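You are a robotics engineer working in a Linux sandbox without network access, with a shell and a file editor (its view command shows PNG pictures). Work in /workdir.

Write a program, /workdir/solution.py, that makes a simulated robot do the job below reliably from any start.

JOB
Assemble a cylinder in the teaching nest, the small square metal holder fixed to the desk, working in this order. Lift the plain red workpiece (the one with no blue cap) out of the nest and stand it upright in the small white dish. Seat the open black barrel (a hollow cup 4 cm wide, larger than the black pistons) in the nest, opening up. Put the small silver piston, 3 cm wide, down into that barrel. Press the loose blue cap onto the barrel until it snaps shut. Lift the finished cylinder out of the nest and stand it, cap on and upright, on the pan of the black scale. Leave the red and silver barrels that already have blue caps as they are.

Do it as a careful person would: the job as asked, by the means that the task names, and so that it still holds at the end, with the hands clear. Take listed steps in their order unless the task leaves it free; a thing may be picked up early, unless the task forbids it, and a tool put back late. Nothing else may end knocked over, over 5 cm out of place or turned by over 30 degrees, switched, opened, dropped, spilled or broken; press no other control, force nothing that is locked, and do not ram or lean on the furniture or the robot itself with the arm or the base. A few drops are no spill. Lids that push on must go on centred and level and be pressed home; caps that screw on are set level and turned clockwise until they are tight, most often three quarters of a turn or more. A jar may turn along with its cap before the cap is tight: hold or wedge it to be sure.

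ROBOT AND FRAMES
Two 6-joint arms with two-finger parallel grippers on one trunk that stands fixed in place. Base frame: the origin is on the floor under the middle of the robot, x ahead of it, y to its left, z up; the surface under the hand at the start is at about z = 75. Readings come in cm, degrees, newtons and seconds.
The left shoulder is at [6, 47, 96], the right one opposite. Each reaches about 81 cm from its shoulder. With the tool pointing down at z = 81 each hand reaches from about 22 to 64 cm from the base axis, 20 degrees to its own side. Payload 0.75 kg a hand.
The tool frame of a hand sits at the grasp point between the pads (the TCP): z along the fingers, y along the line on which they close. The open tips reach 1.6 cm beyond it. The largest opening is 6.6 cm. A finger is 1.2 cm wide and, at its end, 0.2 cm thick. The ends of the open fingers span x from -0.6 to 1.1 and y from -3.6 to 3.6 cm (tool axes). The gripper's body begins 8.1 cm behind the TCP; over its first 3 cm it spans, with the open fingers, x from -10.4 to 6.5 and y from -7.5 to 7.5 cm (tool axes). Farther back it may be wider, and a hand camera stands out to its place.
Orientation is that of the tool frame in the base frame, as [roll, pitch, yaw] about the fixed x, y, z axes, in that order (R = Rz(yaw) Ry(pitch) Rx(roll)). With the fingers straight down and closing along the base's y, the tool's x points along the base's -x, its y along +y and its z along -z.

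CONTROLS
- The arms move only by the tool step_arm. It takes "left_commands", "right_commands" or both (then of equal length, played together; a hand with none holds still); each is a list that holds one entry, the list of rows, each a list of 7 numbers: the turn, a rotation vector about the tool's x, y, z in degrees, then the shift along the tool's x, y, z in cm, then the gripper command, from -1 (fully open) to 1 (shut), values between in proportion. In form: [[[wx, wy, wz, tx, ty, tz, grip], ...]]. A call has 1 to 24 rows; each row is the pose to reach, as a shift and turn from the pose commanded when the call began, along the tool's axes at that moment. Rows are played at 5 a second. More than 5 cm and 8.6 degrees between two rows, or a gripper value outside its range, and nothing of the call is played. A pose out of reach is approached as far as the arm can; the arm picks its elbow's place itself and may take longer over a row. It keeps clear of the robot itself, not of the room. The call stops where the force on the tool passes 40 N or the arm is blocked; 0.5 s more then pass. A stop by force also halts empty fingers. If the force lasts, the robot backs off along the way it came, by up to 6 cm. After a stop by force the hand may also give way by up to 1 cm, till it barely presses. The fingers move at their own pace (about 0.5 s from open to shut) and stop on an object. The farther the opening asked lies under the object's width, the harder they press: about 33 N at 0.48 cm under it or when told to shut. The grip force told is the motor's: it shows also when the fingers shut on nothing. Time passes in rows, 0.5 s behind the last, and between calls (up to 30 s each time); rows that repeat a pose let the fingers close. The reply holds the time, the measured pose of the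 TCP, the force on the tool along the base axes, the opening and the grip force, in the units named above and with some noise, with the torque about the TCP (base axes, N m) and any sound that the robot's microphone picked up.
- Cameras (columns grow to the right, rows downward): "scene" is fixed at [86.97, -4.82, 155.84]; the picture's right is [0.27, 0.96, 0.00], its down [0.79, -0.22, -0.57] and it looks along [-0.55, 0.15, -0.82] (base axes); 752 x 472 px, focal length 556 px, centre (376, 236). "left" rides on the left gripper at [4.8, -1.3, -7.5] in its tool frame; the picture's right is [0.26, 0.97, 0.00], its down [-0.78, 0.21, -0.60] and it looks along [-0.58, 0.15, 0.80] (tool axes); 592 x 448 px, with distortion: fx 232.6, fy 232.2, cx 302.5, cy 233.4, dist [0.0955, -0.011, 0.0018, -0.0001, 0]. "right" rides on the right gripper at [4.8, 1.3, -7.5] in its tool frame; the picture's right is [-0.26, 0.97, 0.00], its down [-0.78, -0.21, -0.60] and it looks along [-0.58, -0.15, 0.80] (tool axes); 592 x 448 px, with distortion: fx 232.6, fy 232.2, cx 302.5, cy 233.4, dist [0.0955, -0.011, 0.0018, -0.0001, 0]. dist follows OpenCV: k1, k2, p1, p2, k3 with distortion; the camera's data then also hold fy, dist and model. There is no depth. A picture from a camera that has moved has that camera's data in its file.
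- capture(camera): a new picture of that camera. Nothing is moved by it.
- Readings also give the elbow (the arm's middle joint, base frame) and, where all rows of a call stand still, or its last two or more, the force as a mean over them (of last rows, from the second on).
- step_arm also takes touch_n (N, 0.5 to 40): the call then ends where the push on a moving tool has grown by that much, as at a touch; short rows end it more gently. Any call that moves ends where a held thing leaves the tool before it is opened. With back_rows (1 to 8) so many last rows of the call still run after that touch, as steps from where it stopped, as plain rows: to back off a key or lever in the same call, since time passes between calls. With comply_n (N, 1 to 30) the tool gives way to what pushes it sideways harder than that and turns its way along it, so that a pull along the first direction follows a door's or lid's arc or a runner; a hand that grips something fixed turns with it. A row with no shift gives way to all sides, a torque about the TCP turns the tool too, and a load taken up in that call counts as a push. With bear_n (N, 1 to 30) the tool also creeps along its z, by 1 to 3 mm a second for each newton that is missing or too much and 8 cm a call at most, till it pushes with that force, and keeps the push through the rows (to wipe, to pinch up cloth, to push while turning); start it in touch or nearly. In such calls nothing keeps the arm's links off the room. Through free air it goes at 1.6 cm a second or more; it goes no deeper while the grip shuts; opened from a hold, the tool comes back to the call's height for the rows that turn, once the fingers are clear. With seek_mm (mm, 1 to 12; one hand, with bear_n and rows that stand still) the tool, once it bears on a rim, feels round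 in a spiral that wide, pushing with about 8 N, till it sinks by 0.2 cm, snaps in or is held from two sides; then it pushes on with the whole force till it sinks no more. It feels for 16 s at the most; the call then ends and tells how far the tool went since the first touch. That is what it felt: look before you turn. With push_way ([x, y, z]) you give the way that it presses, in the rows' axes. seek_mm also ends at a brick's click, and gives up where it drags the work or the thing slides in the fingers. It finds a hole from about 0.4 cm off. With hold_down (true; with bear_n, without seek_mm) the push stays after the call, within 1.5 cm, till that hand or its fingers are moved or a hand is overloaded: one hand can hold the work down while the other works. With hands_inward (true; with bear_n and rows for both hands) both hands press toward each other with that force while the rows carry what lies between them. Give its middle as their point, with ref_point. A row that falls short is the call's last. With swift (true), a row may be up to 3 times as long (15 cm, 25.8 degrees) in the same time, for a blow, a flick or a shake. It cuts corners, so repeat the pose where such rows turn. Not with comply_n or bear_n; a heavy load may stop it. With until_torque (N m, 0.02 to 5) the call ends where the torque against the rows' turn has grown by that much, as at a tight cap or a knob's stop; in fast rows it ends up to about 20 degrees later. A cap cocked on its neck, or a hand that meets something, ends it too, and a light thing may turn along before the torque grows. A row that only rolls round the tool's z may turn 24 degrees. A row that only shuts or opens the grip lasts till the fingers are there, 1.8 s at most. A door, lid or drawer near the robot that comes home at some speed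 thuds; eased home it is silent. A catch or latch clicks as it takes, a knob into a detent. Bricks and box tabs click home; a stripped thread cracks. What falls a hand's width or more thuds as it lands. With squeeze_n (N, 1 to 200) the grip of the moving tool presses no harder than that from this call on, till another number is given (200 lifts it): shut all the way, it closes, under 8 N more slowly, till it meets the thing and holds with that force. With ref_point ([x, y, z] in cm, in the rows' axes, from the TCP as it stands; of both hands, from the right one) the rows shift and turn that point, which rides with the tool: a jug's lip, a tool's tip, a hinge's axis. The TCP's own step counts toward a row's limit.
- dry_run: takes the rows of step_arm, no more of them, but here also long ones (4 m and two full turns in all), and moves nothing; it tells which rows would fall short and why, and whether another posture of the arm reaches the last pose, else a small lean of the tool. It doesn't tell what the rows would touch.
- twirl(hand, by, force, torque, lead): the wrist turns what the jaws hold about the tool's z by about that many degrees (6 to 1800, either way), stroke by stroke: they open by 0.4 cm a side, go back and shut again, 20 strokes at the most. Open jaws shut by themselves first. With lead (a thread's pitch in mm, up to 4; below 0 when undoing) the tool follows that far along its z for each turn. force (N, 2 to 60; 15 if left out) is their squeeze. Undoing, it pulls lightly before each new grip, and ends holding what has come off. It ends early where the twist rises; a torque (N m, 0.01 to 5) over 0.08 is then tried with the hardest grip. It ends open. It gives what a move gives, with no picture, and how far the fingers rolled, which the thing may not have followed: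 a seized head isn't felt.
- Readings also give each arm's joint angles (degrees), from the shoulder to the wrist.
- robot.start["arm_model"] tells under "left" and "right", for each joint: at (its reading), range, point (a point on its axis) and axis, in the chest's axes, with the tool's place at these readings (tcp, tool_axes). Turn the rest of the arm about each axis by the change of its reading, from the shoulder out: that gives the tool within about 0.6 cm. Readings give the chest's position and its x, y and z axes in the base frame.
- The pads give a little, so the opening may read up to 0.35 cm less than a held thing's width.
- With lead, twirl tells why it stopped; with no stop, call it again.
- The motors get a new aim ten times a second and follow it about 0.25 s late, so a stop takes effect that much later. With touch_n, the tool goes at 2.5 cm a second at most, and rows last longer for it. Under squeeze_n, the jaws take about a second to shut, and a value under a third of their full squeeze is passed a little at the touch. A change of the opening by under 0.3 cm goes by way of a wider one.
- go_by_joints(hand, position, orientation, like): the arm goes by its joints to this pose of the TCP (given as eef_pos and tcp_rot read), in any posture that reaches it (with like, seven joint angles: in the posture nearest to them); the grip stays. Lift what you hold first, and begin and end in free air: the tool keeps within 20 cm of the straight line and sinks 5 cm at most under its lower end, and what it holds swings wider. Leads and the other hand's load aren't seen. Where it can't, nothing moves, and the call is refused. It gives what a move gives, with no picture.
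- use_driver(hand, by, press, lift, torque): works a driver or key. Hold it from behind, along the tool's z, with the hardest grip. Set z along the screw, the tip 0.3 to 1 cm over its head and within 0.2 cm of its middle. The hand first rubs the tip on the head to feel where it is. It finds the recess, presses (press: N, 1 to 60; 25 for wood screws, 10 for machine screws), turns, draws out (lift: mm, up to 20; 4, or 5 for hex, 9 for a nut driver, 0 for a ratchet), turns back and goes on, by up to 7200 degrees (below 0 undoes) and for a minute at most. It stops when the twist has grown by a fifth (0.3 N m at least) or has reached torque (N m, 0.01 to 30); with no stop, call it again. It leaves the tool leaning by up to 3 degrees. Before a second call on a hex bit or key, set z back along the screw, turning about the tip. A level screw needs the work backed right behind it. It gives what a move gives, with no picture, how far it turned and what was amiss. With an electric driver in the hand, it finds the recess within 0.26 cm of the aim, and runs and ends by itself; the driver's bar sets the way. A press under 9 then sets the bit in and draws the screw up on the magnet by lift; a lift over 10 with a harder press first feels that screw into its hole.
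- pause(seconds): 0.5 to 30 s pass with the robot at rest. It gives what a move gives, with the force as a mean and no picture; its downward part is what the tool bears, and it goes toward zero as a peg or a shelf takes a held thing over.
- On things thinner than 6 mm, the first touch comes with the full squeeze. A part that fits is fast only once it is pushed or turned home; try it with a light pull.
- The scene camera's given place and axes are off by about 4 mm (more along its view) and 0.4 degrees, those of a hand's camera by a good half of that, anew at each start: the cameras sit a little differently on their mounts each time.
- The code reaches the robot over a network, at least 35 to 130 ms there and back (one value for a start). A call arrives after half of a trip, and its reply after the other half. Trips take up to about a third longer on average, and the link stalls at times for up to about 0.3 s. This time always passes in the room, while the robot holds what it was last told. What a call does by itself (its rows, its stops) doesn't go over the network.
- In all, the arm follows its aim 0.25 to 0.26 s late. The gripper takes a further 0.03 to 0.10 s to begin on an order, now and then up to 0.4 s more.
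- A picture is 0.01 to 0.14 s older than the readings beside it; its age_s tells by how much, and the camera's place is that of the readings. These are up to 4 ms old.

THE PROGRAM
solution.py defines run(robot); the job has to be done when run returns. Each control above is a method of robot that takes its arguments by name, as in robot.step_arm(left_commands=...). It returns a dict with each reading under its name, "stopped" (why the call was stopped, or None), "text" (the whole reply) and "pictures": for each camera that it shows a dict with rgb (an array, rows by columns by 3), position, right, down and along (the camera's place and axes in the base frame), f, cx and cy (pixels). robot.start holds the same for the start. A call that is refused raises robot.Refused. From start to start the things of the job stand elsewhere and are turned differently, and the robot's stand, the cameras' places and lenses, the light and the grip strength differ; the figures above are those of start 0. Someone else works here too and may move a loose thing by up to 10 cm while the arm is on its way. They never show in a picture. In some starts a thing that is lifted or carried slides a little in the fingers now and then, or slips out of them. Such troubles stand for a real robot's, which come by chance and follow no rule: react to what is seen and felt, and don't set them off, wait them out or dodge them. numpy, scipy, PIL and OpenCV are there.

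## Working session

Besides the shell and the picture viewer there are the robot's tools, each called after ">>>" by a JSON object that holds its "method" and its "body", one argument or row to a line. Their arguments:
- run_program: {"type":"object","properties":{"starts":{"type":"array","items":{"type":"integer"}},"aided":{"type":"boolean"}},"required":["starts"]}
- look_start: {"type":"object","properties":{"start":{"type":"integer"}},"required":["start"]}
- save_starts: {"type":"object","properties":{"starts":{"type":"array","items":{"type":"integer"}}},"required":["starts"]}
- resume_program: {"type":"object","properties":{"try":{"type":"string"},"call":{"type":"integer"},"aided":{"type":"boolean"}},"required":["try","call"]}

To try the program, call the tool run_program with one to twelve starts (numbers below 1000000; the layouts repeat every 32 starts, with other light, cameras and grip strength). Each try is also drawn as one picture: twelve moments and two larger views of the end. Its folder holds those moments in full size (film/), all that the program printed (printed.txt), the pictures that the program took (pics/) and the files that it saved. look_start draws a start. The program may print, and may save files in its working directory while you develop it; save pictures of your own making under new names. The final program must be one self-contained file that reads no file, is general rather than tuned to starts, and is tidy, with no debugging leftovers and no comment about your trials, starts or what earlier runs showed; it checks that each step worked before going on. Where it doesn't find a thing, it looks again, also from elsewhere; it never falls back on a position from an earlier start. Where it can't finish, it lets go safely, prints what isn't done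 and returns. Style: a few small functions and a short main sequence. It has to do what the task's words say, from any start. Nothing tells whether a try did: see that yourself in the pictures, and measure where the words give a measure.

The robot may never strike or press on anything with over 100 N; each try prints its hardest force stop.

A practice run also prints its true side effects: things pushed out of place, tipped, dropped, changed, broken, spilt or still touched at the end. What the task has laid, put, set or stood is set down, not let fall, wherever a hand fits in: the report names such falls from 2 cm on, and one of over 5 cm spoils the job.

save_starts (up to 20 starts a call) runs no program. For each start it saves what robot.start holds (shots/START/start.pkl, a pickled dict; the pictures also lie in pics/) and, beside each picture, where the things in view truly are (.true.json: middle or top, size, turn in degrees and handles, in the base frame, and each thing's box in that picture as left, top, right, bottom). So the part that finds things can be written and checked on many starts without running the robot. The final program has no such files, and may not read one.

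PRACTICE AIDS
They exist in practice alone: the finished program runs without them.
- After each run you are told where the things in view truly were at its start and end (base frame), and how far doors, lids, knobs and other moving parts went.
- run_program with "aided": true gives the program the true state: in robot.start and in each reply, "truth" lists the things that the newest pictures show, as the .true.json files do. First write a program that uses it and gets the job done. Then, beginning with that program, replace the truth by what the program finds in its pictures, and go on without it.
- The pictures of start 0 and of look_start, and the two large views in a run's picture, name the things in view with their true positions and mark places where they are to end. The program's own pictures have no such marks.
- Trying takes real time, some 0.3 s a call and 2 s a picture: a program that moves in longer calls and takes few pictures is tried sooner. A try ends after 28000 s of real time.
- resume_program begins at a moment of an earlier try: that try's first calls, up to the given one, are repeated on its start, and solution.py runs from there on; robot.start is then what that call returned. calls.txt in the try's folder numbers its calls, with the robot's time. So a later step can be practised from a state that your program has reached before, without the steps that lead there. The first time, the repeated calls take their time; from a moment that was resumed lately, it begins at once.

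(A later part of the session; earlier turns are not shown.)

```bash
cd /workdir && wc -l dev/c*.py && cat dev/c1_*.py dev/c2_*.py
```

```text
  101 dev/c1_geom.py
  184 dev/c2_arm.py
  149 dev/c3_view.py
  241 dev/c4_things.py
  289 dev/c5_hand.py
  277 dev/c6_job.py
 1241 total
"""Assemble a cylinder in the teaching nest and stand it on the scale.

Things are found in the scene picture and then measured from close by with the camera of the
hand that works on them, so that the errors of the arm's readings cancel. Units: cm, degrees.
"""
import re
from contextlib import suppress
from dataclasses import dataclass, field
from functools import cached_property

import cv2
import numpy as np
from scipy.spatial import cKDTree
from scipy.spatial.transform import Rotation

UP = np.array([0.0, 0.0, 1.0])
DESK = 75.0
PLATFORM = 18.0, 83.3                    # the robot's own: its front edge and its top
MIDDLE = np.array([48, -2, DESK])        # of the space in which things are looked for
NOTHING = np.zeros((0, 3))
OPEN = 6.6                               # widest gap of the fingers
PINCH = np.array([0.3, 0.0, 1.1])        # middle of the fingertips' pads, tool frame
SIGHT = np.array([1.1, 0.0, 6.6])        # where the hand's camera sees a thing well, tool frame
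BODY = np.array([[x, y, -8.1] for x in (-10.4, 6.5) for y in (-7.5, 7.5)])      # the gripper's corners


class Trouble(Exception):
    """A step did not work."""


class Missing(Trouble):
    """A thing is not where it seemed to be."""

    def __init__(self, thing, pose):
        super().__init__(f"the {thing.name} is not at {pose.p.round(1)}")
        self.thing, self.pose = thing, pose


# ---------------------------------------------------------------- geometry

def first(items):
    return items[0]


def unit(v):
    return v / np.linalg.norm(v, axis=-1, keepdims=True)


def turn(rotvec):
    return Rotation.from_rotvec(rotvec, degrees=True).as_matrix()


def rotvec(R):
    return Rotation.from_matrix(R).as_rotvec(degrees=True)


def swing(a, b):
    """The smallest turn that takes direction a to direction b."""
    return Rotation.align_vectors([b], [a])[0].as_matrix()


def angle(a, b):
    return np.degrees(np.arccos(np.clip(unit(a) @ unit(b), -1, 1)))


def grid(*axes):
    return np.stack(np.meshgrid(*axes, indexing="ij"), -1)


@dataclass
class Pose:
    p: np.ndarray
    R: np.ndarray = field(default_factory=lambda: np.eye(3))

    def __matmul__(self, other):
        if isinstance(other, Pose):
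            return Pose(self @ other.p, self.R @ other.R)
        return np.asarray(other) @ self.R.T + self.p

    def __add__(self, shift):
        return Pose(self.p + shift, self.R)

    @property
    def inv(self):
        return Pose(-self.p @ self.R, self.R.T)

    @property
    def axis(self):
        return self.R[:, 2]


def leaning(heading, lean):
    """Tool axes with the fingers closing level and leaning from straight down toward heading."""
    return turn([0, 0, heading]) @ turn([0, 180 - lean, 0])


def in_fingers(points, gap, margin):
    """Which points (tool frame) lie in the two wedge-shaped fingers."""
    x, y, back = points[..., 0], np.abs(points[..., 1]) - gap / 2, 1.6 - points[..., 2]
    return ((back > -margin) & (back < 6.5) & (y > -margin) & (y < 0.28 + 0.45 * back + margin)
            & (x > -0.16 - 0.33 * back - margin) & (x < 0.8 + 0.25 * back + margin))


# ---------------------------------------------------------------- arms

class Arm:
    """One arm, moved by its joints so that the friction of each can be made up for."""

    JOINTS = [0, 1, 3, 4, 5, 6]
    NIMBLE = np.array([0.05, 1, 0.05, 1, 1, 0])                 # the joints' shares in small corrections
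    STIFFNESS = np.array([0.75, 4.6, 4.0, 0.18, 1.3, 0.18])     # N m for each degree that a joint gives
    tip = PINCH                                                 # the point of the tool that is steered
    cruise = 87.5                                               # the least height at which it travels

    def __init__(self, robot, name, sounds):
        self.robot, self.name, self.sounds = robot, name, sounds
        start, model = robot.start, robot.start["arm_model"][name]
        chest = Pose(np.array(start["chest position"]), np.array(start["chest axes"]).T)
        self.zero = np.array(model["at"])[self.JOINTS]
        self.limits = np.array(model["range"])[self.JOINTS].T
        self.points = chest @ np.array(model["point"])[self.JOINTS]
        self.axes = unit(np.array(model["axis"])[self.JOINTS] @ chest.R.T)
        self.home = Pose(chest @ model["tcp"], turn(rotvec(chest.R @ np.array(model["tool_axes"]).T)))
        self.shoulder = self.points[1]
        self.skew = Pose(np.zeros(3))       # the tool as it truly stands, in the axes of its reading
        self.opening, self.squeeze, self.command, self.aim, self.knocks = OPEN, 200, None, None, 0
        self.read(start)

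    def forward(self, q, point=np.zeros(3)):
        """The tool's pose at joint angles q, and the Jacobian of a point of the tool."""
        link, points, axes = Pose(np.zeros(3)), [], []
        for origin, axis, R in zip(self.points, self.axes, turn(self.axes * (q - self.zero)[:, None])):
            points.append(link @ origin)
            axes.append(link.R @ axis)
            link = link @ Pose(origin - R @ origin, R)
        tool = link @ self.home @ self.skew
        return tool, np.c_[np.radians(np.cross(axes, tool @ point - points)), axes].T

    def inverse(self, pose, q):
        """Joint angles near q that reach the pose."""
        q = np.array(q, float)
        for _ in range(60):
            at, jacobian = self.forward(q)
            miss = np.r_[pose.p - at.p, rotvec(pose.R @ at.R.T)]
            if np.abs(miss).max() < 1e-3:
                return q
            step = np.linalg.solve(jacobian.T @ jacobian + 1e-5 * np.eye(6), jacobian.T @ miss)
            q += step * min(1, 20 / np.abs(step).max())
        raise Trouble(f"the {self.name} arm does not reach {pose.p.round(1)}")

    def posture(self, pose):
        """The joint angles for a pose, with the wrist bent the way it is at the start."""
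        q = self.inverse(pose, self.zero)
        if q[4] < 0:
            q = q * [1, 1, 1, 1, -1, 1] + [0, 0, 0, 180, 0, 180]
        return self.inverse(pose, (q + 180) % 360 - 180)

    @property
    def rates(self):
        """How far the tip moves for one degree of each joint."""
        return self.forward(self.q, self.tip)[1][:3]

    def lead(self, q, way=0):
        """Degrees by which the commands must lead the joints to turn them forward (1) or back (-1)."""
        load = 0.023 * np.linalg.norm((self.forward(q)[0].p - self.shoulder)[:2])
        return np.array([0, -0.15 - load, -0.4, 0, -0.15, 0]) + way * np.array([0.17, load - 0.15, 0.35, 0.24, 0.3, 0.24])

    def hear(self, reply):
        self.sounds += re.findall("snap|pop", str(reply.get("heard")))
        return reply

    def read(self, reply):
        self.gap = reply[f"{self.name}_finger_gap"]
        self.hear(reply)
        R = Rotation.from_euler("xyz", reply[f"{self.name}_tcp_rot"], degrees=True).as_matrix()
        self.pose = Pose(np.array(reply[f"{self.name}_eef_pos"]), R) @ self.skew
        self.q = self.inverse(self.pose, np.array(reply[f"{self.name}_joint angles"])[self.JOINTS])

    def anchor(self):
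        """Command the arm to stay where it is, so that the commanded pose is known."""
        pose = self.forward(self.q + self.lead(self.q))[0] @ self.skew.inv
        self.read(self.robot.go_by_joints(
            hand=self.name, position=pose.p.tolist(), like=np.insert(self.q, 2, 0).tolist(),
            orientation=Rotation.from_matrix(pose.R).as_euler("xyz", degrees=True).tolist()))
        self.command = pose

    def play(self, path):
        """Command the joint angles of path, one a row."""
        if self.command is None:
            self.anchor()
        poses = [self.command]
        for q in path:
            poses += between(poses[-1], self.forward(q)[0] @ self.skew.inv, 4.5, 8.0)
        for begin in range(1, len(poses), 24):
            steps = [poses[begin - 1].inv @ pose for pose in poses[begin:begin + 24]]
            rows = [[*rotvec(s.R).tolist(), *s.p.tolist(), 1 - 2 * self.opening / OPEN] for s in steps]
            self.command = None
            reply = self.robot.step_arm(squeeze_n=self.squeeze, **{f"{self.name}_commands": [rows]})
            self.read(reply)
            if reply["stopped"]:
                self.knocks += "force" in reply["stopped"]
                raise Trouble(f"the {self.name} arm was stopped: {reply['stopped']}")
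        self.command, self.aim = poses[-1], path[-1]

    def move(self, *poses, pace=2.0):
        """Go through the poses on straight lines, at pace cm a row, and ease to a stop."""
        path, last = [self.q], self.pose
        for pose in poses:
            for step in between(last, pose, pace, 6.0):
                q = self.inverse(step, path[-1])
                strides = np.abs(q - path[-1]) / np.repeat([2 * pace, 8], 3)
                path += list(np.linspace(path[-1], q, 2 + int(strides.max()))[1:])
            last = pose
        ways = np.tanh(np.diff(path, axis=0) / 0.03)
        rows = [q + self.lead(q, way) for q, way in zip(path, [ways[0], *ways])]
        self.play([*rows[:-1], *(rows[-1] - share * (path[-1] - path[-2]) for share in (0.45, 0.13, 0, 0))])

    def creep(self, step):
        """Turn the joints a little. Each first takes up its slack, and keeps what push it has that way."""
        way = np.sign(step) * (np.abs(step) > 0.03)
        rest = self.q + self.lead(self.q)
        slack = self.q + self.lead(self.q, 1) - rest
        taut = rest + way * np.clip(way * (self.aim - rest), 0.85 * slack, slack + 0.7)
        shares = np.linspace(0, np.pi, 4 + int(np.linalg.norm(self.rates @ step) / 0.4))
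        self.play([*(taut + step * (1 - np.cos(share)) / 2 for share in shares), taut + step])

    def nudge(self, shift):
        """Creep so that the tip moves by about that much."""
        self.creep(self.NIMBLE * (np.linalg.pinv(self.rates * self.NIMBLE) @ shift))

    def steer(self, point, within):
        """Creep till the tip is that near the point."""
        for _ in range(7):
            miss = point - self.pose @ self.tip
            note("  steer", miss, "lead", self.aim - self.q)
            if np.linalg.norm(miss) < within:
                return
            self.nudge(miss)
        if np.linalg.norm(point - self.pose @ self.tip) > 0.8:
            raise Trouble(f"something is in the {self.name} hand's way")

    def settle(self, pose, within):
        self.move(pose, pace=1.0)
        self.steer(pose @ self.tip, within)

    def travel(self, pose):
        """Rise above the things on the desk, swing over by the joints, and come down to the pose."""
        def high(p):
            return p + UP * max(0, self.cruise - p.p[2], PLATFORM[1] + 1 - (p @ BODY)[:, 2].min())

        begin, end = self.inverse(high(self.pose), self.q), self.posture(high(pose))
        path = np.linspace(begin, end, 2 + int(np.abs(end - begin).max() / 5))
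        self.move(*[high(self.forward(q)[0]) for q in path], pose, pace=2.5)

    def grip(self, opening):
        """Let the arm rest, then move the fingers."""
        for self.opening, rows in ((self.opening, 1), (opening, 3)):
            self.play([self.q + self.lead(self.q)] * rows)

    @property
    def slant(self):
        """The way along which the tip sinks, as the shift for 1 cm of height."""
        return self.rates[:, 1] / self.rates[2, 1]

    def sink(self, level):
        """Lower the tip by the shoulder alone, down to the level or till it bears. Returns its height."""
        for _ in range(12):
            drop = (self.pose @ self.tip)[2] - level
            note("  sink", drop, "lead", self.aim - self.q)
            if drop < 0.1 or self.aim[1] - self.q[1] > 0.2:
                break
            self.creep(np.eye(6)[1] * min(drop, 0.6) / -self.rates[2, 1])
        return (self.pose @ self.tip)[2]

    def press(self, force):
        """Push down with about that force at the tip, which rests on something firm."""
        give = force / 100 * np.degrees(-self.rates[2]) / self.STIFFNESS
        self.play([self.q + self.lead(self.q, np.eye(6)[1]) + share * give for share in (0.4, 0.8, 1, 1, 1)])


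def between(a, b, length, degrees):
    """Poses on the way from a to b, at most that far apart; the last is b."""
    spin = rotvec(b.R @ a.R.T)
    count = int(max(np.linalg.norm(b.p - a.p) / length, np.linalg.norm(spin) / degrees)) + 1
    return [Pose(a.p + (b.p - a.p) * k / count, turn(spin * k / count) @ a.R) for k in range(1, count + 1)]
```

```bash
cd /workdir && cat dev/c3_*.py
```

```text
# ---------------------------------------------------------------- pictures

def camera_pose(picture):
    return Pose(np.array(picture["position"], float),
                turn(rotvec(np.column_stack([picture[k] for k in ("right", "down", "along")]))))


def sample(image, pixels):
    """The image's values at an array of pixel positions."""
    flat = np.clip(pixels, -1e4, 1e4).astype(np.float32).reshape(-1, pixels.shape[-2], 2)
    values = cv2.remap(image, flat, None, cv2.INTER_CUBIC, borderMode=cv2.BORDER_REPLICATE)
    return values.reshape(pixels.shape[:-1] + image.shape[2:])


class View:
    """A picture with its camera's model and with what stands in the way."""

    def __init__(self, picture, pose=None, tool=None, gap=OPEN):
        self.picture, self.pose, self.tool, self.gap = picture, pose or camera_pose(picture), tool, gap
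        rgb = picture["rgb"].astype(np.float32)
        grey = rgb.min(2)
        low, high = np.percentile(grey, [85, 97])
        self.rgb = rgb / rgb[(grey >= low) & (grey <= high)].mean(0)      # the desk is white
        self.light = self.rgb ** 2.2
        self.grain = 0.004 + np.median(np.linalg.norm(np.diff(cv2.blur(self.rgb, (1, 3)), axis=1), axis=2))
        self.free = np.pad(np.ones(np.array(grey.shape) - 6, np.float32), 3)

    def project(self, points):
        c, q = self.picture, self.pose.inv @ points
        x, y = np.moveaxis(np.clip(q[..., :2] / np.maximum(q[..., 2:], 0.01), -2, 2), -1, 0)
        k1, k2, p1, p2, k3 = c.get("dist", np.zeros(5))
        r2 = x * x + y * y
        gain = 1 + r2 * (k1 + r2 * (k2 + r2 * k3))
        return np.stack([(x * gain + 2 * p1 * x * y + p2 * (r2 + 2 * x * x)) * c["f"] + c["cx"],
                         (y * gain + p1 * (r2 + 2 * y * y) + 2 * p2 * x * y) * c.get("fy", c["f"]) + c["cy"]], -1)

    def cover(self, part, pose):
        """Leave out the piece of the picture that this part fills."""
        rings = [circle(radius + 0.15, z)[:, :3] for radius, *ends in part.bodies for z in ends]
        cv2.fillConvexPoly(self.free, cv2.convexHull(self.project(pose @ np.vstack(rings)).astype(np.int32)), 0)
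        return self

    def shows(self, points):
        """Which points lie in the free part of the picture and not behind the fingers."""
        shown = sample(self.free, self.project(points)) > 0.5
        if self.tool is not None:
            eye = self.tool.inv @ self.pose.p
            rays = self.tool.inv @ points - eye
            for z in np.arange(-4.5, 1.65, 0.2):
                reach = (z - eye[2]) / np.maximum(rays[..., 2:], 0.01)
                shown &= ~(in_fingers(eye + reach * rays, self.gap, 0.1) & (reach[..., 0] < 0.97))
        return shown

    def edges(self, points, tangents, contrast, reach):
        """For each point of an outline, the nearby edge: its pixel, its normal and how clear it is."""
        pixels = self.project(points)
        along = unit(self.project(points + 0.01 * tangents) - pixels + 1e-9)
        normals = along[:, ::-1] * [1, -1]
        offsets = np.arange(-reach - 1.75, reach + 1.8, 0.25)
        line = pixels[:, None] + offsets[:, None] * normals[:, None]
        offsets = offsets[3:-3]

        def steps(image):
            profile = sum(sample(image, line + side * along[:, None]) for side in (-1, 0, 1)) / 3
            step = profile[:, 6:] - profile[:, :-6]
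            return np.where(contrast == 0, np.linalg.norm(step, axis=2), np.maximum(0, contrast * step.sum(2) / 1.7))

        # Only in linear light does an edge lie at the same place whatever is behind it.
        top = steps(self.light)
        left, right = np.roll(top, 2, 1), np.roll(top, -2, 1)
        places = offsets + (right - left) / np.maximum(4 * (2 * top - left - right), 1e-9)
        peak = (np.abs(places - offsets) < 0.2) & (top > left) & (np.abs(offsets) <= reach)
        strength = peak * steps(self.rgb) / self.grain
        best = np.arange(len(points)), np.argmax(strength * (1 - 0.6 * (offsets / reach) ** 2), 1)
        shift = np.clip(places[best], -reach, reach)
        return pixels + shift[:, None] * normals, normals, np.clip((strength[best] - 1.5) / 4, 0, 1)


def align(view, outline, pose, spans, steps, colour="any"):
    """Shift the pose, by up to spans, to where its outline lies best on the picture's edges."""
    marks = outline(pose.inv @ view.pose.p)
    marks = marks[view.shows(pose @ marks[:, :3])]
    if len(marks) < 20:
        return pose
    local, tangents, contrast = np.split(marks[::1 + len(marks) // 150], [3, 6], axis=1)
    along = unit(view.project(pose @ (local + 0.01 * tangents)) - view.project(pose @ local))
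    fine, coarse = (cv2.GaussianBlur(np.log(view.rgb.mean(2) + 0.1), (0, 0), blur) for blur in (1.5, 4.5))
    slopes = np.dstack(np.gradient(fine - coarse)[::-1])
    slopes *= view.free[..., None] / np.hypot(np.linalg.norm(slopes, axis=2, keepdims=True), 0.013)
    shifts = grid(*[np.arange(-span, span + 0.01, step) for span, step in zip(spans, steps)]).reshape(-1, 1, 3)
    slopes = sample(slopes, view.project(pose @ local + shifts))
    across, askew = (slopes * along[:, ::-1] * [1, -1]).sum(2), (slopes * along).sum(2)
    scores = across * np.where(contrast.T == 0, across, contrast.T * np.abs(across)) - askew ** 2
    match = sample(cv2.blur(colour_map(view.rgb, colour), (21, 21)), view.project(pose.p + shifts))
    return pose + shifts[np.argmax(scores.mean(1).clip(0) * match[:, 0]), 0]


def fit(view, outline, pose, shift=3.0, tilt=6.0, reaches=(5, 3.5, 2.5, 1.5, 1.5)):
    """Fit outline(eye) to the picture's edges, starting from pose, which is good to about shift
    and tilt. Returns the pose and the share of the outline that lies on an edge."""
    guess, doubt = pose, np.r_[np.broadcast_to(shift, 3), np.broadcast_to(tilt, 3)]
    for reach in reaches:
        marks = outline(pose.inv @ view.pose.p)
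        shown = view.shows(pose @ marks[:, :3])
        if shown.mean() < 0.25:
            return pose, 0.0
        local, tangents, contrast = np.split(marks[shown], [3, 6], axis=1)
        found, normals, trust = view.edges(pose @ local, tangents @ pose.R.T, contrast, reach)

        def misses(p):
            return ((view.project(p @ local) - found) * normals).sum(1)

        def nudged(d):
            return Pose(pose.p + d[:3], turn(d[3:]) @ pose.R)

        slope = np.array([(misses(nudged(d)) - misses(pose)) / 0.01 for d in 0.01 * np.eye(6)]).T
        for _ in range(4):
            miss = misses(pose)
            weight = trust / (1 + (miss / (0.25 * reach)) ** 2) / (0.6 * reach) ** 2
            drift = np.r_[pose.p - guess.p, rotvec(pose.R @ guess.R.T)]
            pose = nudged(-np.linalg.solve(slope.T @ (slope * weight[:, None]) + np.diag(doubt ** -2.0),
                                           slope.T @ (weight * miss) + drift / doubt ** 2))
    return pose, np.mean(np.sqrt(trust) / (1 + (misses(pose) / 0.6) ** 4))


# An outline has a row for each of its points: place, tangent, and +1 or -1 where it is
# known that the picture is lighter or darker on its left.

def lines(*corners, spacing=0.15, contrast=0):
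    """The outline that runs straight from corner to corner."""
    rows = []
    for a, b in zip(np.array(corners[:-1], float), np.array(corners[1:], float)):
        count = max(2, round(np.linalg.norm(b - a) / spacing))
        rows += [[*(a + (b - a) * k / (count + 1)), *unit(b - a), contrast] for k in range(1, count + 1)]
    return np.array(rows)


def circle(radius, z, angles=np.radians(np.arange(0, 360, 3)), contrast=0):
    """The outline of a level circle at these angles (radians)."""
    cos, sin, one = np.cos(angles), np.sin(angles), np.ones_like(angles)
    return np.c_[radius * cos, radius * sin, z * one, -sin, cos, 0 * one, contrast * one]


def rectangle(x, y, z, corner, **options):
    """The straight sides of a level rectangle with these half widths and round corners."""
    sides = [[corner - x, -y, z], [x - corner, -y, z]], [[x, corner - y, z], [x, y - corner, z]]
    return np.vstack([lines(*np.array(side) * [flip, flip, 1], **options) for side in sides for flip in (1, -1)])
```

```bash
cd /workdir && cat dev/c4_*.py
```

```text
# ---------------------------------------------------------------- things

@dataclass(eq=False)
class Thing:
    """Something on the desk. Its pose is that of the middle of its underside, with z upward."""
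    name: str
    colour: str = "any"
    face: np.ndarray = None     # the level outline by which it is spotted
    ground: str = "any"         # the colour around it
    yaws: tuple = (0,)          # the turns in which it is looked for
    seat: tuple = (0, 0, 0)     # where it bears what is put on it
    room: float = 2.0           # how far from the seat that may stand
    clarity: float = 0.62       # the least share of its outline that a close look must find
    leeway: float = 12.0        # how far its tilt may differ from the one expected

    def outline(self, eye):
        """The edges that show from the point eye."""
        return self.face[self.face[:, 6] != 0]

    def locate(self, view, expected, reach):
        """Its pose in a close view, and the share of its outline that is found there."""
        guesses = [align(view, self.outline, expected @ Pose(np.zeros(3), turn([0, 0, yaw])), (2.4, 2.4, 1.05), [0.15] * 3)
                   for yaw in (-3, 0, 3)]
        return max((fit(view, self.outline, guess, 0.5, (2, 2, 4)) for guess in guesses), key=lambda f: f[1])


@dataclass(eq=False)
class Part(Thing):
    """A round part."""
    clarity: float = 0.45
    bodies: tuple = ()          # its stacked cylinders: radius, from, to
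    rims: tuple = ()            # its circular edges: radius, height, arc (0 far, 180 near), contrast
    width: float = 4.0          # where it is gripped
    pinch: float = 2.0          # height at which it is gripped
    squeeze: float = 200.0      # the most force of that grip, N
    tilt: float = 0.0           # how far it leans forward as it is put in place

    def outline(self, eye):
        far, distance, pieces = np.arctan2(-eye[1], -eye[0]), np.hypot(eye[0], eye[1]), []
        for radius, z, begin, end, contrast in self.rims:
            arc = np.radians(np.arange(begin + 2, end, 5 / np.sqrt(radius)))
            pieces.append(circle(radius, z, far + np.r_[arc, -arc], contrast))
        for radius, low, high in self.bodies:
            for side in (-1, 1) if high - low > 0.5 and distance > 2 * radius else ():
                a = far + side * np.arccos(-radius / distance)
                x, y = radius * np.cos(a), radius * np.sin(a)
                pieces.append(lines([x, y, low + 0.05], [x, y, high - 0.05], spacing=0.12))
        return np.vstack(pieces)

    def locate(self, view, expected, reach):
        places = spot(view, self, expected.p[2] + np.arange(-1, 1.1, 0.4), expected.p, reach, 12)
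        fits = [(*fit(view, self.outline, pose), score) for score, pose in places if score > 0.3]
        return max(fits, key=lambda f: f[1] * f[2] ** 0.5, default=(expected, 0))[:2]


@dataclass(eq=False)
class Fallen(Part):
    """A part that may lie any way. Its pose is that of the middle of its widest piece."""
    leeway: float = 20.0
    rests: tuple = ()           # the tilts in which it comes to rest on its side

    @classmethod
    def of(cls, part, colour, rests, *rims):
        radius, low, high = part.bodies[0]
        middle = (low + high) / 2
        return cls(part.name, colour, width=2 * radius, pinch=0.45, squeeze=part.squeeze, rests=rests,
                   bodies=np.array(part.bodies) - [0, middle, middle],
                   rims=[(r, z - middle, 0, 180, contrast) for r, z, contrast in rims])

    def outline(self, eye):
        marks = super().outline(eye)
        x, y, z = (marks[:, :3] + np.geomspace(0.15, 3, 12)[:, None, None] * unit(eye - marks[:, :3])).T
        hidden = [(np.hypot(x, y) < radius - 0.04) & (z > low + 0.02) & (z < high - 0.02) for radius, low, high in self.bodies]
        return marks[~np.any(hidden, axis=(0, 2))]

    def weigh(self, view, guess):
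        """Fit it from the guess. Returns how much speaks for the result, the pose, and the share found."""
        pose, share = fit(view, self.outline, guess, 1.0, 10.0)
        points = pose @ self.outline(pose.inv @ view.pose.p)[:, :3]
        colour = colour_map(sample(view.rgb, view.project(0.7 * points + 0.3 * pose.p)), self.colour).mean()
        unrest = np.abs(angle(pose.axis, UP) - np.r_[0, self.rests, 180]).min() / 50 + max(0, DESK - pose.p[2])
        return (share - 0.3) * view.shows(points).sum() * colour / (1 + unrest ** 2), pose, share * min(1, colour + 0.3)

    def locate(self, view, expected, reach):
        ends, dice = (np.eye(3), turn([180, 0, 0])), np.random.default_rng(0)
        tilted = [turn([0, 0, yaw]) @ turn([tilt, 0, 0]) for tilt in (28, 55, *self.rests, 150)
                  for yaw in np.arange(0, 360, 15 / np.sin(np.radians(tilt)))]
        guesses = [align(view, self.outline, Pose(expected.p, R), (reach, reach, 1), (0.15, 0.15, 1), self.colour)
                   for R in (expected.R, *ends, *tilted)]
        for _ in range(3):
            _, best, share = max((self.weigh(view, guess) for guess in guesses), key=first)
            guesses = [best] + [Pose(best.p + dice.normal(0, 0.12, 3) + dice.normal() * unit(best.p - view.pose.p),
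                                     turn(dice.normal(0, 8, 3)) @ best.R @ end) for end in ends * 10]
        return best, share


@dataclass(eq=False)
class Fixture(Thing):
    """A thing made of boxes, each given by its lowest and highest corner."""
    boxes: tuple = ()

    @cached_property
    def edges(self):
        return np.vstack([lines(corners[a], corners[a | b], spacing=0.2)
                          for corners in (grid(*np.transpose(box)).reshape(8, 3) for box in self.boxes)
                          for a in range(8) for b in (1, 2, 4) if not a & b])

    def outline(self, eye):
        inner = np.array(self.boxes) + [[0.02], [-0.02]]
        crossings = (inner[:, :, None] - self.edges[:, :3]) / (eye - self.edges[:, :3] + 1e-9)
        return self.edges[~(crossings.max(1).min(2) > crossings.min(1).max(2).clip(0)).any(0)]


WORKPIECE = Part("red workpiece", "red", circle(2.0, 2.5), bodies=[(2.0, 0, 2.5)], rims=[
    (1.94, 2.5, 0, 85, 0), (2.0, 2.4, 115, 180, 0), (2.0, 0.12, 110, 180, 0), (1.255, 2.5, 0, 180, 0)])
BARREL = Part("black barrel", "black", circle(2.0, 2.5), seat=(0, 0, 2.5), bodies=[(2.0, 0, 2.5)], rims=[
    (2.01, 2.49, 0, 180, 0), (1.55, 2.5, 0, 180, 0), (2.0, 0.1, 110, 180, 0)])
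PISTON = Part("silver piston", "silver", circle(1.42, 0.57), width=0.8, pinch=1.55, tilt=24,
              bodies=[(1.47, 0, 0.6), (0.4, 0.6, 2.0)], rims=[
    (1.395, 0.56, 18, 75, 0), (1.465, 0.53, 120, 180, 0), (1.48, 0.385, 100, 180, 1),
    (1.48, 0.235, 100, 180, -1), (1.465, 0.055, 110, 180, 0), (0.32, 2.0, 0, 180, 0)])
CAP = Part("loose blue cap", "blue", circle(1.97, 1.1), width=3.95, pinch=1.0, tilt=11,
           bodies=[(2.0, 0.3, 1.1), (1.52, 0, 0.3)], rims=[
    (1.955, 1.1, 0, 180, 0), (0.44, 1.1, 0, 180, 0), (2.0, 0.33, 110, 180, 0)])
UNDER_CAP = Part("barrel under a cap", bodies=[(2.0, -2.2, 0)], rims=[(2.0, -2.1, 110, 180, 0)])
CYLINDER = Part("finished cylinder", "blue", circle(1.97, 3.3), squeeze=12, bodies=[(2.0, 0, 3.3)], rims=[
    (1.955, 3.3, 0, 180, 0), (0.44, 3.3, 0, 180, 0), (2.0, 2.52, 110, 180, 0), (2.0, 0.1, 110, 180, 0)])
FALLEN = {
    WORKPIECE: Fallen.of(WORKPIECE, "red", [90], (1.98, 0.02, 0), (1.98, 2.48, 0), (1.255, 2.5, 0), (2.0, 1.7, 0)),
    BARREL: Fallen.of(BARREL, "black", [90], (1.99, 0.01, 0), (2.0, 2.49, 0), (1.55, 2.5, 0)),
    PISTON: Fallen.of(PISTON, "silver", [96, 127], (1.44, 0.03, 0), (1.42, 0.57, 0), (1.48, 0.385, 1), (1.48, 0.235, -1), (0.36, 2.0, 0)),
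    CAP: Fallen.of(CAP, "blue", [90], (1.97, 1.1, 0), (1.98, 0.3, 0), (1.52, 0, 0), (0.44, 1.1, 0), (0.44, 0, 0)),
    CYLINDER: Fallen.of(CYLINDER, "black blue", [90], (1.99, 0.01, 0), (2.0, 2.5, 0), (1.97, 3.3, 0), (0.44, 3.3, 0))}
DISH = Thing("white dish", "white",
             np.vstack([rectangle(3.25, 3.25, 1.2, 0.6, contrast=-1), rectangle(3.5, 3.5, 1.2, 0.8)]),
             ground="white", yaws=range(0, 90, 6), seat=(0, 0, 0.2))
SCALE = Thing("scale", "black", rectangle(11, 8.5, 1.8, 2.0, spacing=0.4, contrast=-1),
              ground="white", yaws=range(0, 180, 4), seat=(0, 0, 1.8), room=4.5)
NEST = Fixture("nest", seat=(-0.45, 0, 3.8), clarity=0.4, boxes=[
    [(-3.0, -3.98, 0), (3.0, 3.98, 0.33)], [(-2.67, -3.02, 2.95), (2.67, 3.02, 3.8)], [(2.23, -3.02, 3.8), (2.67, 3.02, 5.22)],
    [(-2.65, -2.97, 3.8), (2.23, -2.55, 4.78)], [(-2.65, 2.55, 3.8), (2.23, 2.97, 4.78)]])


def colour_map(rgb, colour):
    """How much each pixel has that colour, from 0 to 1."""
    r, g, b = np.moveaxis(rgb, -1, 0)
    most, least = rgb.max(-1), rgb.min(-1)
    value = {"red": lambda: ((r - np.maximum(g, b)) / (r + 0.1) - 0.2) / 0.2,
             "blue": lambda: ((b - r) / (b + 0.1) - 0.2) / 0.15,
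             "black": lambda: np.minimum((0.5 - most) / 0.2, (0.16 - most + least) / 0.06),
             "silver": lambda: np.minimum((least - 0.25) / 0.15, (0.3 - (most - least) / (most + 0.1)) / 0.12),
             "white": lambda: (least - 0.35) / 0.5,
             "any": lambda: np.ones_like(r)}
    return np.clip(sum(value[word]().clip(0) for word in colour.split()), 0, 1)


def plan_view(view, z, middle, reach, cell):
    """The picture as seen from above, on the level z: its points, their colours, and which show."""
    steps = np.arange(-reach, reach, cell)
    points = grid(middle[0] + steps, middle[1] + steps, [z])[:, :, 0]
    return points, sample(view.rgb, view.project(points)), view.shows(points).astype(np.float32)


def likeness(rgb, shown, thing, cell):
    """For each yaw and each place in a plan view, how well the thing's face fits in outline and colour."""
    smooth = cv2.GaussianBlur(rgb, (0, 0), 0.8)
    dx, dy = np.gradient(smooth, axis=(0, 1))
    xx, yy, xy = (dx * dx).sum(2), (dy * dy).sum(2), (dx * dy).sum(2)
    size = xx + yy + (0.04 * (0.3 + smooth.mean(2))) ** 2
    colour, ground = colour_map(rgb, thing.colour), colour_map(rgb, thing.ground)
    half = int(np.linalg.norm(thing.face[:, :2], axis=1).max() / cell) + 6

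    def mean(image, kernel, weights=1, least=0.3):
        total = cv2.filter2D(image * shown, -1, kernel * weights / kernel.sum(), borderType=cv2.BORDER_CONSTANT)
        return total / cv2.filter2D(shown, -1, kernel / kernel.sum(), borderType=cv2.BORDER_CONSTANT).clip(least)

    for yaw in thing.yaws:
        R = turn([0, 0, yaw])
        cells = np.round((thing.face[:, :3] @ R.T)[:, :2] / cell).astype(np.int32) + half
        tx, ty, _ = (thing.face[:, 3:6] @ R.T).T
        border, straight, slanted, area = np.zeros((4, 2 * half + 1, 2 * half + 1), np.float32)
        for kernel, values in ((border, 1), (straight, ty * ty - tx * tx), (slanted, -2 * tx * ty)):
            kernel[tuple(cells.T)] = values
        cv2.fillConvexPoly(area, cv2.convexHull(cells[:, ::-1].copy()), 1)
        around = cv2.dilate(area, np.ones((11, 11))) - cv2.dilate(area, np.ones((7, 7)))
        edge = mean((xx - yy) / size, border, straight, 0.6) + mean(2 * xy / size, border, slanted, 0.6)
        yield edge * (1.25 * mean(colour, area)).clip(0, 1) * (1.25 * mean(ground, around)).clip(0, 1)


def spot(view, thing, levels, middle, reach, count):
    """Places within reach of middle where the thing may stand on one of the levels: (score, pose), best first."""
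    radius, height = np.linalg.norm(thing.face[:, :2], axis=1).max(), thing.face[0, 2]
    cell, places = max(0.125, radius / 35), []
    for level in levels:
        points, rgb, shown = plan_view(view, level + height, middle, reach + radius, cell)
        scores = np.array(list(likeness(rgb, shown, thing, cell)))
        best = scores.max(0) * (np.linalg.norm(points[..., :2] - middle[:2], axis=-1) < reach)
        for i, j in np.argwhere((best == cv2.dilate(best, np.ones((15, 15)))) & (best > 0.1)):
            yaw = thing.yaws[np.argmax(scores[:, i, j])]
            places.append((best[i, j], Pose(points[i, j] - height * UP, turn([0, 0, yaw]))))
    return sorted(places, key=lambda place: -place[0])[:count]


def blackness(view, pose):
    """How black the wall of a barrel that stands there is, from 0 to 1."""
    eye = view.pose.p - pose.p
    wall = circle(2.0, 1.2, np.arctan2(eye[1], eye[0]) + np.linspace(-0.8, 0.8, 9))[:, :3]
    return colour_map(sample(view.rgb, view.project(pose @ wall)), "black").mean()


def is_bystander(view, thing, pose):
    """Whether what seems to be the thing, in a close view, is one of the barrels that came with a cap."""
    if pose.p[2] > DESK + 3.5:
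        return False
    if thing is CAP:
        return fit(view, UNDER_CAP.outline, pose, 0.05, 1, (2.5, 1.5))[1] > 0.48
    return thing is CYLINDER and blackness(view, pose) < 0.3


def changes(before, after, colour, nest):
    """Up to three places where something of that colour has turned up between two views."""
    (points, old, _), (_, new, shown) = (plan_view(view, DESK + 1.3, MIDDLE, 40, 0.25) for view in (before, after))
    change = np.maximum(new - cv2.dilate(old, None), cv2.erode(old, None) - new).max(2)
    score = cv2.GaussianBlur((change - 0.04).clip(0, 0.3) * colour_map(new, colour) * shown, (0, 0), 5)
    peaks = (score == cv2.dilate(score, np.ones((17, 17)))) & (score > 0.04) & (points[..., 0] > PLATFORM[0] + 1.5)
    for point in points[peaks][np.argsort(-score[peaks])[:3]]:
        ray = after.pose.p - point
        raised = point + 4.7 * ray / ray[2]
        yield from (raised, point) if np.linalg.norm((raised - nest)[:2]) < 3.2 else (point,)


def clearing(view, shoulder):
    """An empty spot on the desk, at an easy distance from the shoulder."""
    points, rgb, shown = plan_view(view, DESK, MIDDLE, 40, 0.5)
    edges = np.abs(cv2.Laplacian(rgb, -1)).max(2) > 0.1
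    clutter = cv2.GaussianBlur(np.maximum(edges, 1 - shown), (0, 0), 10)
    awkward = np.abs(np.linalg.norm((points - shoulder)[..., :2], axis=2) - 45) / 4
    outside = (30 - points[..., 0]).clip(0) + 3 * (np.abs(points[..., 1]) - 27).clip(0)
    return points.reshape(-1, 3)[np.argmin(100 * clutter + awkward + outside)]
```

```bash
cd /workdir && cat dev/c5_*.py
```

```text
# ---------------------------------------------------------------- hands

FINGERTIPS = np.vstack([lines(*np.array(corners) * [1, side, 1], spacing=0.1) for side in (1, -1) for corners in (
    [[-1.08, 3.555, -0.9], [-0.16, 3.3, 1.6], [0.8, 3.3, 1.6]], [[0.8, 3.576, 1.6], [1.19, 4.472, -0.4]])])


def grasp(part, foot, R):
    """The pose of a tool with axes R that grips the part standing on the point foot."""
    return Pose(foot + part.pinch * UP - R @ PINCH, R)


def ahead(R):
    """The level direction in which a tool with axes R looks."""
    return unit(np.cross(R[:, 1], UP))


class Hand(Arm):
    """An arm that picks parts up and sets them down, guided by its own camera."""

    def __init__(self, robot, name, sounds):
        super().__init__(robot, name, sounds)
        picture = robot.start["pictures"][name]
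        self.mount = self.eye = self.pose.inv @ camera_pose(picture)        # as given, and as it is
        self.backdrop, self.calibrated = picture["rgb"], 0
        self.part = self.held = self.source = None      # what it holds, how, and where it took it
        self.failures = []                              # tool poses that have led to nothing
        side = np.sign(self.shoulder[1])
        self.stances = Pose(self.shoulder + [29, -13 * side, 2], leaning(-24 * side, 0)), self.pose

    @property
    def tip(self):
        return self.held.p if self.part else PINCH

    @property
    def cruise(self):
        return 84.5 if type(self.part) is Part else 87.5

    @property
    def holding(self):
        return -0.5 < self.gap - self.part.width < 0.12

    @property
    def snapped(self):
        """Whether the cap has snapped shut and has not popped open since."""
        return self.sounds[-1:] == ["snap"]

    def look(self):
        """A view from the hand's camera; it also renews the tool's pose."""
        picture = self.hear(self.robot.capture(camera=self.name))["pictures"][self.name]
        self.pose = camera_pose(picture) @ self.mount.inv @ self.skew
        self.q = self.inverse(self.pose, self.q)
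        if self.gap > OPEN - 0.1 and self.calibrated < 0.9:
            self.calibrate(picture)
        view = View(picture, self.pose @ self.eye, self.pose, self.gap)
        return self.check_held(view) if self.part else view

    def calibrate(self, picture):
        """Find from the open fingertips how far the camera sits off its given place."""
        self.backdrop = np.maximum(self.backdrop, picture["rgb"])
        view = View({**picture, "rgb": self.backdrop}, self.mount)
        points, tangents = FINGERTIPS[:, :3], FINGERTIPS[:, 3:6]
        along = unit(view.project(points + 0.01 * tangents) - view.project(points))
        outward = 2 * along[:, ::-1] * [1, -1] * np.sign(points[:, 1:2])
        shifts = grid(*[np.arange(-0.8, 0.81, 0.08)] * 3).reshape(-1, 1, 3)
        pixels, light = view.project(points + shifts), np.log(view.rgb.max(2) + 0.1)
        steps = np.clip(sample(light, pixels + outward) - sample(light, pixels - outward), -0.7, 0.7)
        guess = Pose(shifts[np.argmax(np.abs(steps.mean(1))), 0])
        fingers, share = fit(view, lambda eye: FINGERTIPS, guess, 0.5, 0.05, (3, 2, 1.5))
        note(self.name, "calibrate", -fingers.p, share)
        if share > max(0.6, self.calibrated):
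            self.eye, self.calibrated = self.mount + -fingers.p, share

    def level(self, thing, pose):
        """Correct the tool's skew by a part that stands upright. Returns the corrected pose."""
        if type(thing) is not Part:
            return pose
        seen, trust = self.pose.inv @ pose, 0.4 if self.part else 1
        skew = rotvec(self.skew.R @ turn(trust * rotvec(swing(pose.axis, UP)) @ self.pose.R))
        self.skew = Pose(np.zeros(3), turn(skew * min(1, 9 / (np.linalg.norm(skew) + 1e-9))))
        self.pose = self.forward(self.q)[0]
        return self.pose @ seen

    def measure(self, thing, expected, reach):
        """Find the thing near where it is expected."""
        view = self.look()
        pose, share = thing.locate(view, expected, reach)
        note(self.name, "measure", thing.name, pose.p, np.degrees(pose.axis[:2]), share)
        tilt = min(angle(pose.axis, end * expected.axis) for end in (1, -1))
        if share < thing.clarity or tilt > thing.leeway or abs(pose.p[2] - expected.p[2]) > 1.3 or is_bystander(view, thing, pose):
            raise Missing(thing, expected)
        return self.level(thing, pose)

    def approach(self, thing, expected, point, R, reach=4.0):
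        """Measure the thing from where the point shows beyond the fingertips and what they hold."""
        near, far = ([4.0, 0, 6.8], [3.9, 0, 11]) if self.part else (SIGHT, [0.5, 0, 10.6])
        self.travel(Pose(point - R @ near, R))
        try:
            return self.measure(thing, expected, reach)
        except Missing:
            self.move(Pose(point - R @ far, R))
            return self.measure(thing, expected, 1.5 * reach)

    def examine(self, model, point, R):
        """Look closely for a fallen part near the point: the view, the part's pose, the share of its outline found."""
        self.travel(Pose(point + 2 * UP - R @ SIGHT, R))
        view = self.look()
        pose, share = model.locate(view, Pose(point + 0.4 * UP), 3.3)
        if share <= 0.5:
            self.failures.append(grasp(model, point + 2 * UP, R))
        return view, pose, share

    def follow(self, thing, last):
        """Measure the thing again after a short move."""
        pose, share = fit(self.look(), thing.outline, last, 0.5, 2.0)
        note(self.name, "follow", thing.name, pose.p, np.degrees(pose.axis[:2]), share, "skew", rotvec(self.skew.R))
        return self.level(thing, pose) if share > thing.clarity + 0.05 else self.measure(thing, last, 1.5)

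    def check_held(self, view):
        """Measure how the part lies in the fingers now, and leave it out of the view."""
        part, last = self.part, self.pose @ self.held
        if not self.holding:
            raise Trouble(f"the {part.name} is not in the fingers")
        pose, share = fit(view, part.outline, last, [0.08, 0.08, 0.5], 3.0)
        if share < 0.65:
            pad = self.pose @ Pose(PINCH)
            guesses = [pad @ Pose(np.zeros(3), turn([0, spin, 0])) @ pad.inv @ last + slide * UP
                       for spin in (0, -12, 12, -24, 24) for slide in (0, -0.4, -0.8)]
            other, best = max((fit(view, part.outline, guess, 0.5) for guess in guesses), key=lambda f: f[1])
            if best > share + 0.08:
                pose, share = other, best
        note(self.name, "held", (self.pose.inv @ pose).p, (self.pose.inv @ pose).axis, share, self.gap)
        if share < 0.4:
            raise Trouble(f"the {part.name} lies askew in the fingers")
        self.held = self.pose.inv @ pose
        return view.cover(part, pose)

    def carrying(self, point, R, tilt=0):
        """The tool pose, with axes near R, in which the held part stands on the point, leaning forward by tilt."""
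        R = swing(R @ self.held.axis, turn(tilt * R[:, 1]) @ UP) @ R
        return Pose(point - R @ self.held.p, R)

    def pick(self, part, expected, R):
        self.failures.append(grasp(part, expected.p, R))
        pose = self.approach(part, expected, expected.p + part.pinch * UP, R)
        self.opening = part.width + 1.6
        for height, within in ((3.2, 0.5), (1.2, 0.3), (0, 0.2)):
            self.settle(grasp(part, pose.p + height * UP, R), within)
            pose = self.follow(part, pose)
        self.steer(pose.p + part.pinch * UP, 0.15)
        note("grasp", self.pose @ PINCH - pose @ (part.pinch * UP))
        self.source = self.pose
        self.take(part, pose)
        self.failures.pop()
        if part is CYLINDER and not self.snapped:
            self.shut(pose @ BARREL.seat, R)
            self.release()
            raise Trouble("the cap had to be pressed on again")
        self.move(self.pose + 3 * UP, pace=0.8)
        self.look()

    def take(self, part, pose):
        """Close the fingers on the part, which centres it between them."""
        held = self.pose.inv @ pose
        self.part, self.held, self.squeeze = part, held + [0, -(held @ (part.pinch * UP))[1], 0], part.squeeze
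        self.grip(0)
        if not self.holding:
            self.release()
            raise Trouble(f"the fingers have not closed on the {part.name}")

    def bring(self, base, expected, R):
        """Carry the held part to just over the base thing's seat. Returns the base thing's pose."""
        seat = expected @ base.seat
        pose = self.approach(base, expected, seat, self.carrying(seat, R, self.part.tilt).R)
        return pose if base is SCALE else self.sight(base, pose, R)

    def sight(self, base, pose, R):
        """Measure the base thing from just over its seat."""
        for height in (3.5, 2.2):
            self.settle(self.carrying(pose @ base.seat + height * UP, R, self.part.tilt), 0.4)
            pose = self.follow(base, pose)
        return pose

    def lower(self, pose):
        """Lower the held part toward the tool pose till it bears. Returns how high over the pose that is."""
        level = (pose @ self.tip)[2]
        self.settle(pose + 1.5 * self.slant, 0.15)
        height = self.sink(level - 2) - level
        note("set down", self.pose @ self.tip - pose @ self.tip)
        return height

    def set_down(self, point, R):
        if self.lower(self.carrying(point, R)) > (1.3 if self.part is CYLINDER else 0.7):
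            raise Trouble(f"the {self.part.name} does not go down")
        self.release()

    def lay(self, point, R):
        """Lower the held part from the point to the desk, as far as the gripper's body allows, and let it settle."""
        pose = Pose(point - R @ self.held.p, R)
        self.travel(pose + 2 * UP)
        self.sink(point[2] + DESK + 0.8 - (pose @ BODY)[:, 2].min())
        note("lay", self.pose @ self.tip - point, angle(self.pose.R @ self.held.axis, UP), (self.pose @ BODY)[:, 2].min())
        self.release()

    def offers(self, rim, R):
        """Places at which to try the held part on the barrel, each after a new look."""
        for beyond, aside in ((0, 0), (0, 0), (-0.2, 0), (0.2, 0), (0, 0.2), (0, -0.2)):
            yield rim + beyond * ahead(R) + aside * R[:, 1]
            rim = self.sight(BARREL, Pose(rim - BARREL.seat), R) @ BARREL.seat
        raise Trouble(f"the {self.part.name} does not go into the barrel")

    def insert(self, rim, R):
        """Dip the tilted piston's far edge into the barrel, slide it against the wall and lower it."""
        forward = ahead(R)
        for aim in self.offers(rim, R):
            self.settle(self.carrying(aim - 0.45 * forward + UP, R, self.part.tilt), 0.2)
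            self.steer(aim - 0.45 * forward + 0.35 * UP, 0.12)
            self.steer(aim + 0.25 * forward + 0.25 * UP, 0.15)
            height = self.sink(aim[2] - 1.1) - aim[2]
            note("insert", self.pose @ self.tip - aim)
            if height < -0.7:
                return self.release()

    def press_on(self, rim, R):
        """Slide the tilted cap over the barrel till it hooks in, and shut it."""
        forward = ahead(R)
        for aim in self.offers(rim, R):
            self.settle(self.carrying(aim - 0.7 * forward + 0.9 * self.slant, R, CAP.tilt), 0.15)
            self.sink(aim[2] - 1)
            for beyond in (-0.25, 0, 0.2):
                self.nudge((aim + beyond * forward - self.pose @ self.tip) * [1, 1, 0] - 0.05 * UP)
                note("slide", self.pose @ self.tip - aim, self.sounds)
            if self.shut(aim, R):
                return self.release()

    def shut(self, rim, R):
        """Let the cap fall level on the barrel's rim, grip it anew and press. Returns whether it snapped."""
        self.part = None
        self.grip(CAP.width + 1.0)
        self.steer(rim + CAP.pinch * UP, 0.15)
        self.take(CAP, Pose(rim - 0.1 * UP))
        for force in (8, 16, 24):
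            if not self.snapped:
                self.press(force)
                note("press", force, self.pose @ self.tip - rim, self.sounds)
        return self.snapped

    def release(self):
        """Open the fingers a little and draw them up."""
        opening = self.part.width + min(1.2, 0.6 * self.part.width)
        self.part = None
        self.grip(opening)
        self.move(self.pose + 3 * UP, pace=0.6)

    def inspect(self, part, foot, R):
        """Look from close by whether the part stands on the point foot. Returns its pose."""
        self.put_back()
        pose = self.approach(part, Pose(foot), foot + part.pinch * UP, R, 2.5)
        note("inspect", part.name, pose.p - foot)
        if np.linalg.norm((pose.p - foot)[:2]) > 1.5:
            raise Trouble(f"the {part.name} is not in its place")
        return pose

    def put_back(self):
        """Set what the hand still holds down where it was taken, and open the fingers clear of everything."""
        if self.part:
            self.move(self.pose + 2 * UP)
        if self.part and self.gap > 0.3:
            self.travel(self.source + 3 * UP)
            self.lower(self.source)
            self.release()
        self.part = None
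        if self.pose.p[2] < 83:
            self.move(self.pose + (83.5 - self.pose.p[2]) * UP)
        self.opening = OPEN

    def park(self, stance=0):
        """Go out of the way, with open fingers. The first stance leaves the other arm the most room."""
        self.put_back()
        if np.linalg.norm(self.pose.p - self.stances[stance].p) > 2:
            self.travel(self.stances[stance])

    def hides(self, stance, eye):
        """The share of the desk that the arm hides from the point eye in that stance."""
        rays = unit(grid(np.arange(25, 70, 5), np.arange(-25, 25, 5), [DESK]).reshape(-1, 3) - eye)
        wrist = self.stances[stance] @ [0, 0, -20]
        limb = np.linspace(wrist, [self.stances[stance].p, self.shoulder + 28 * UP], 5).reshape(-1, 1, 3)
        return (np.linalg.norm(np.cross(limb - eye, rays), axis=2) < 8).any(0).mean()
```

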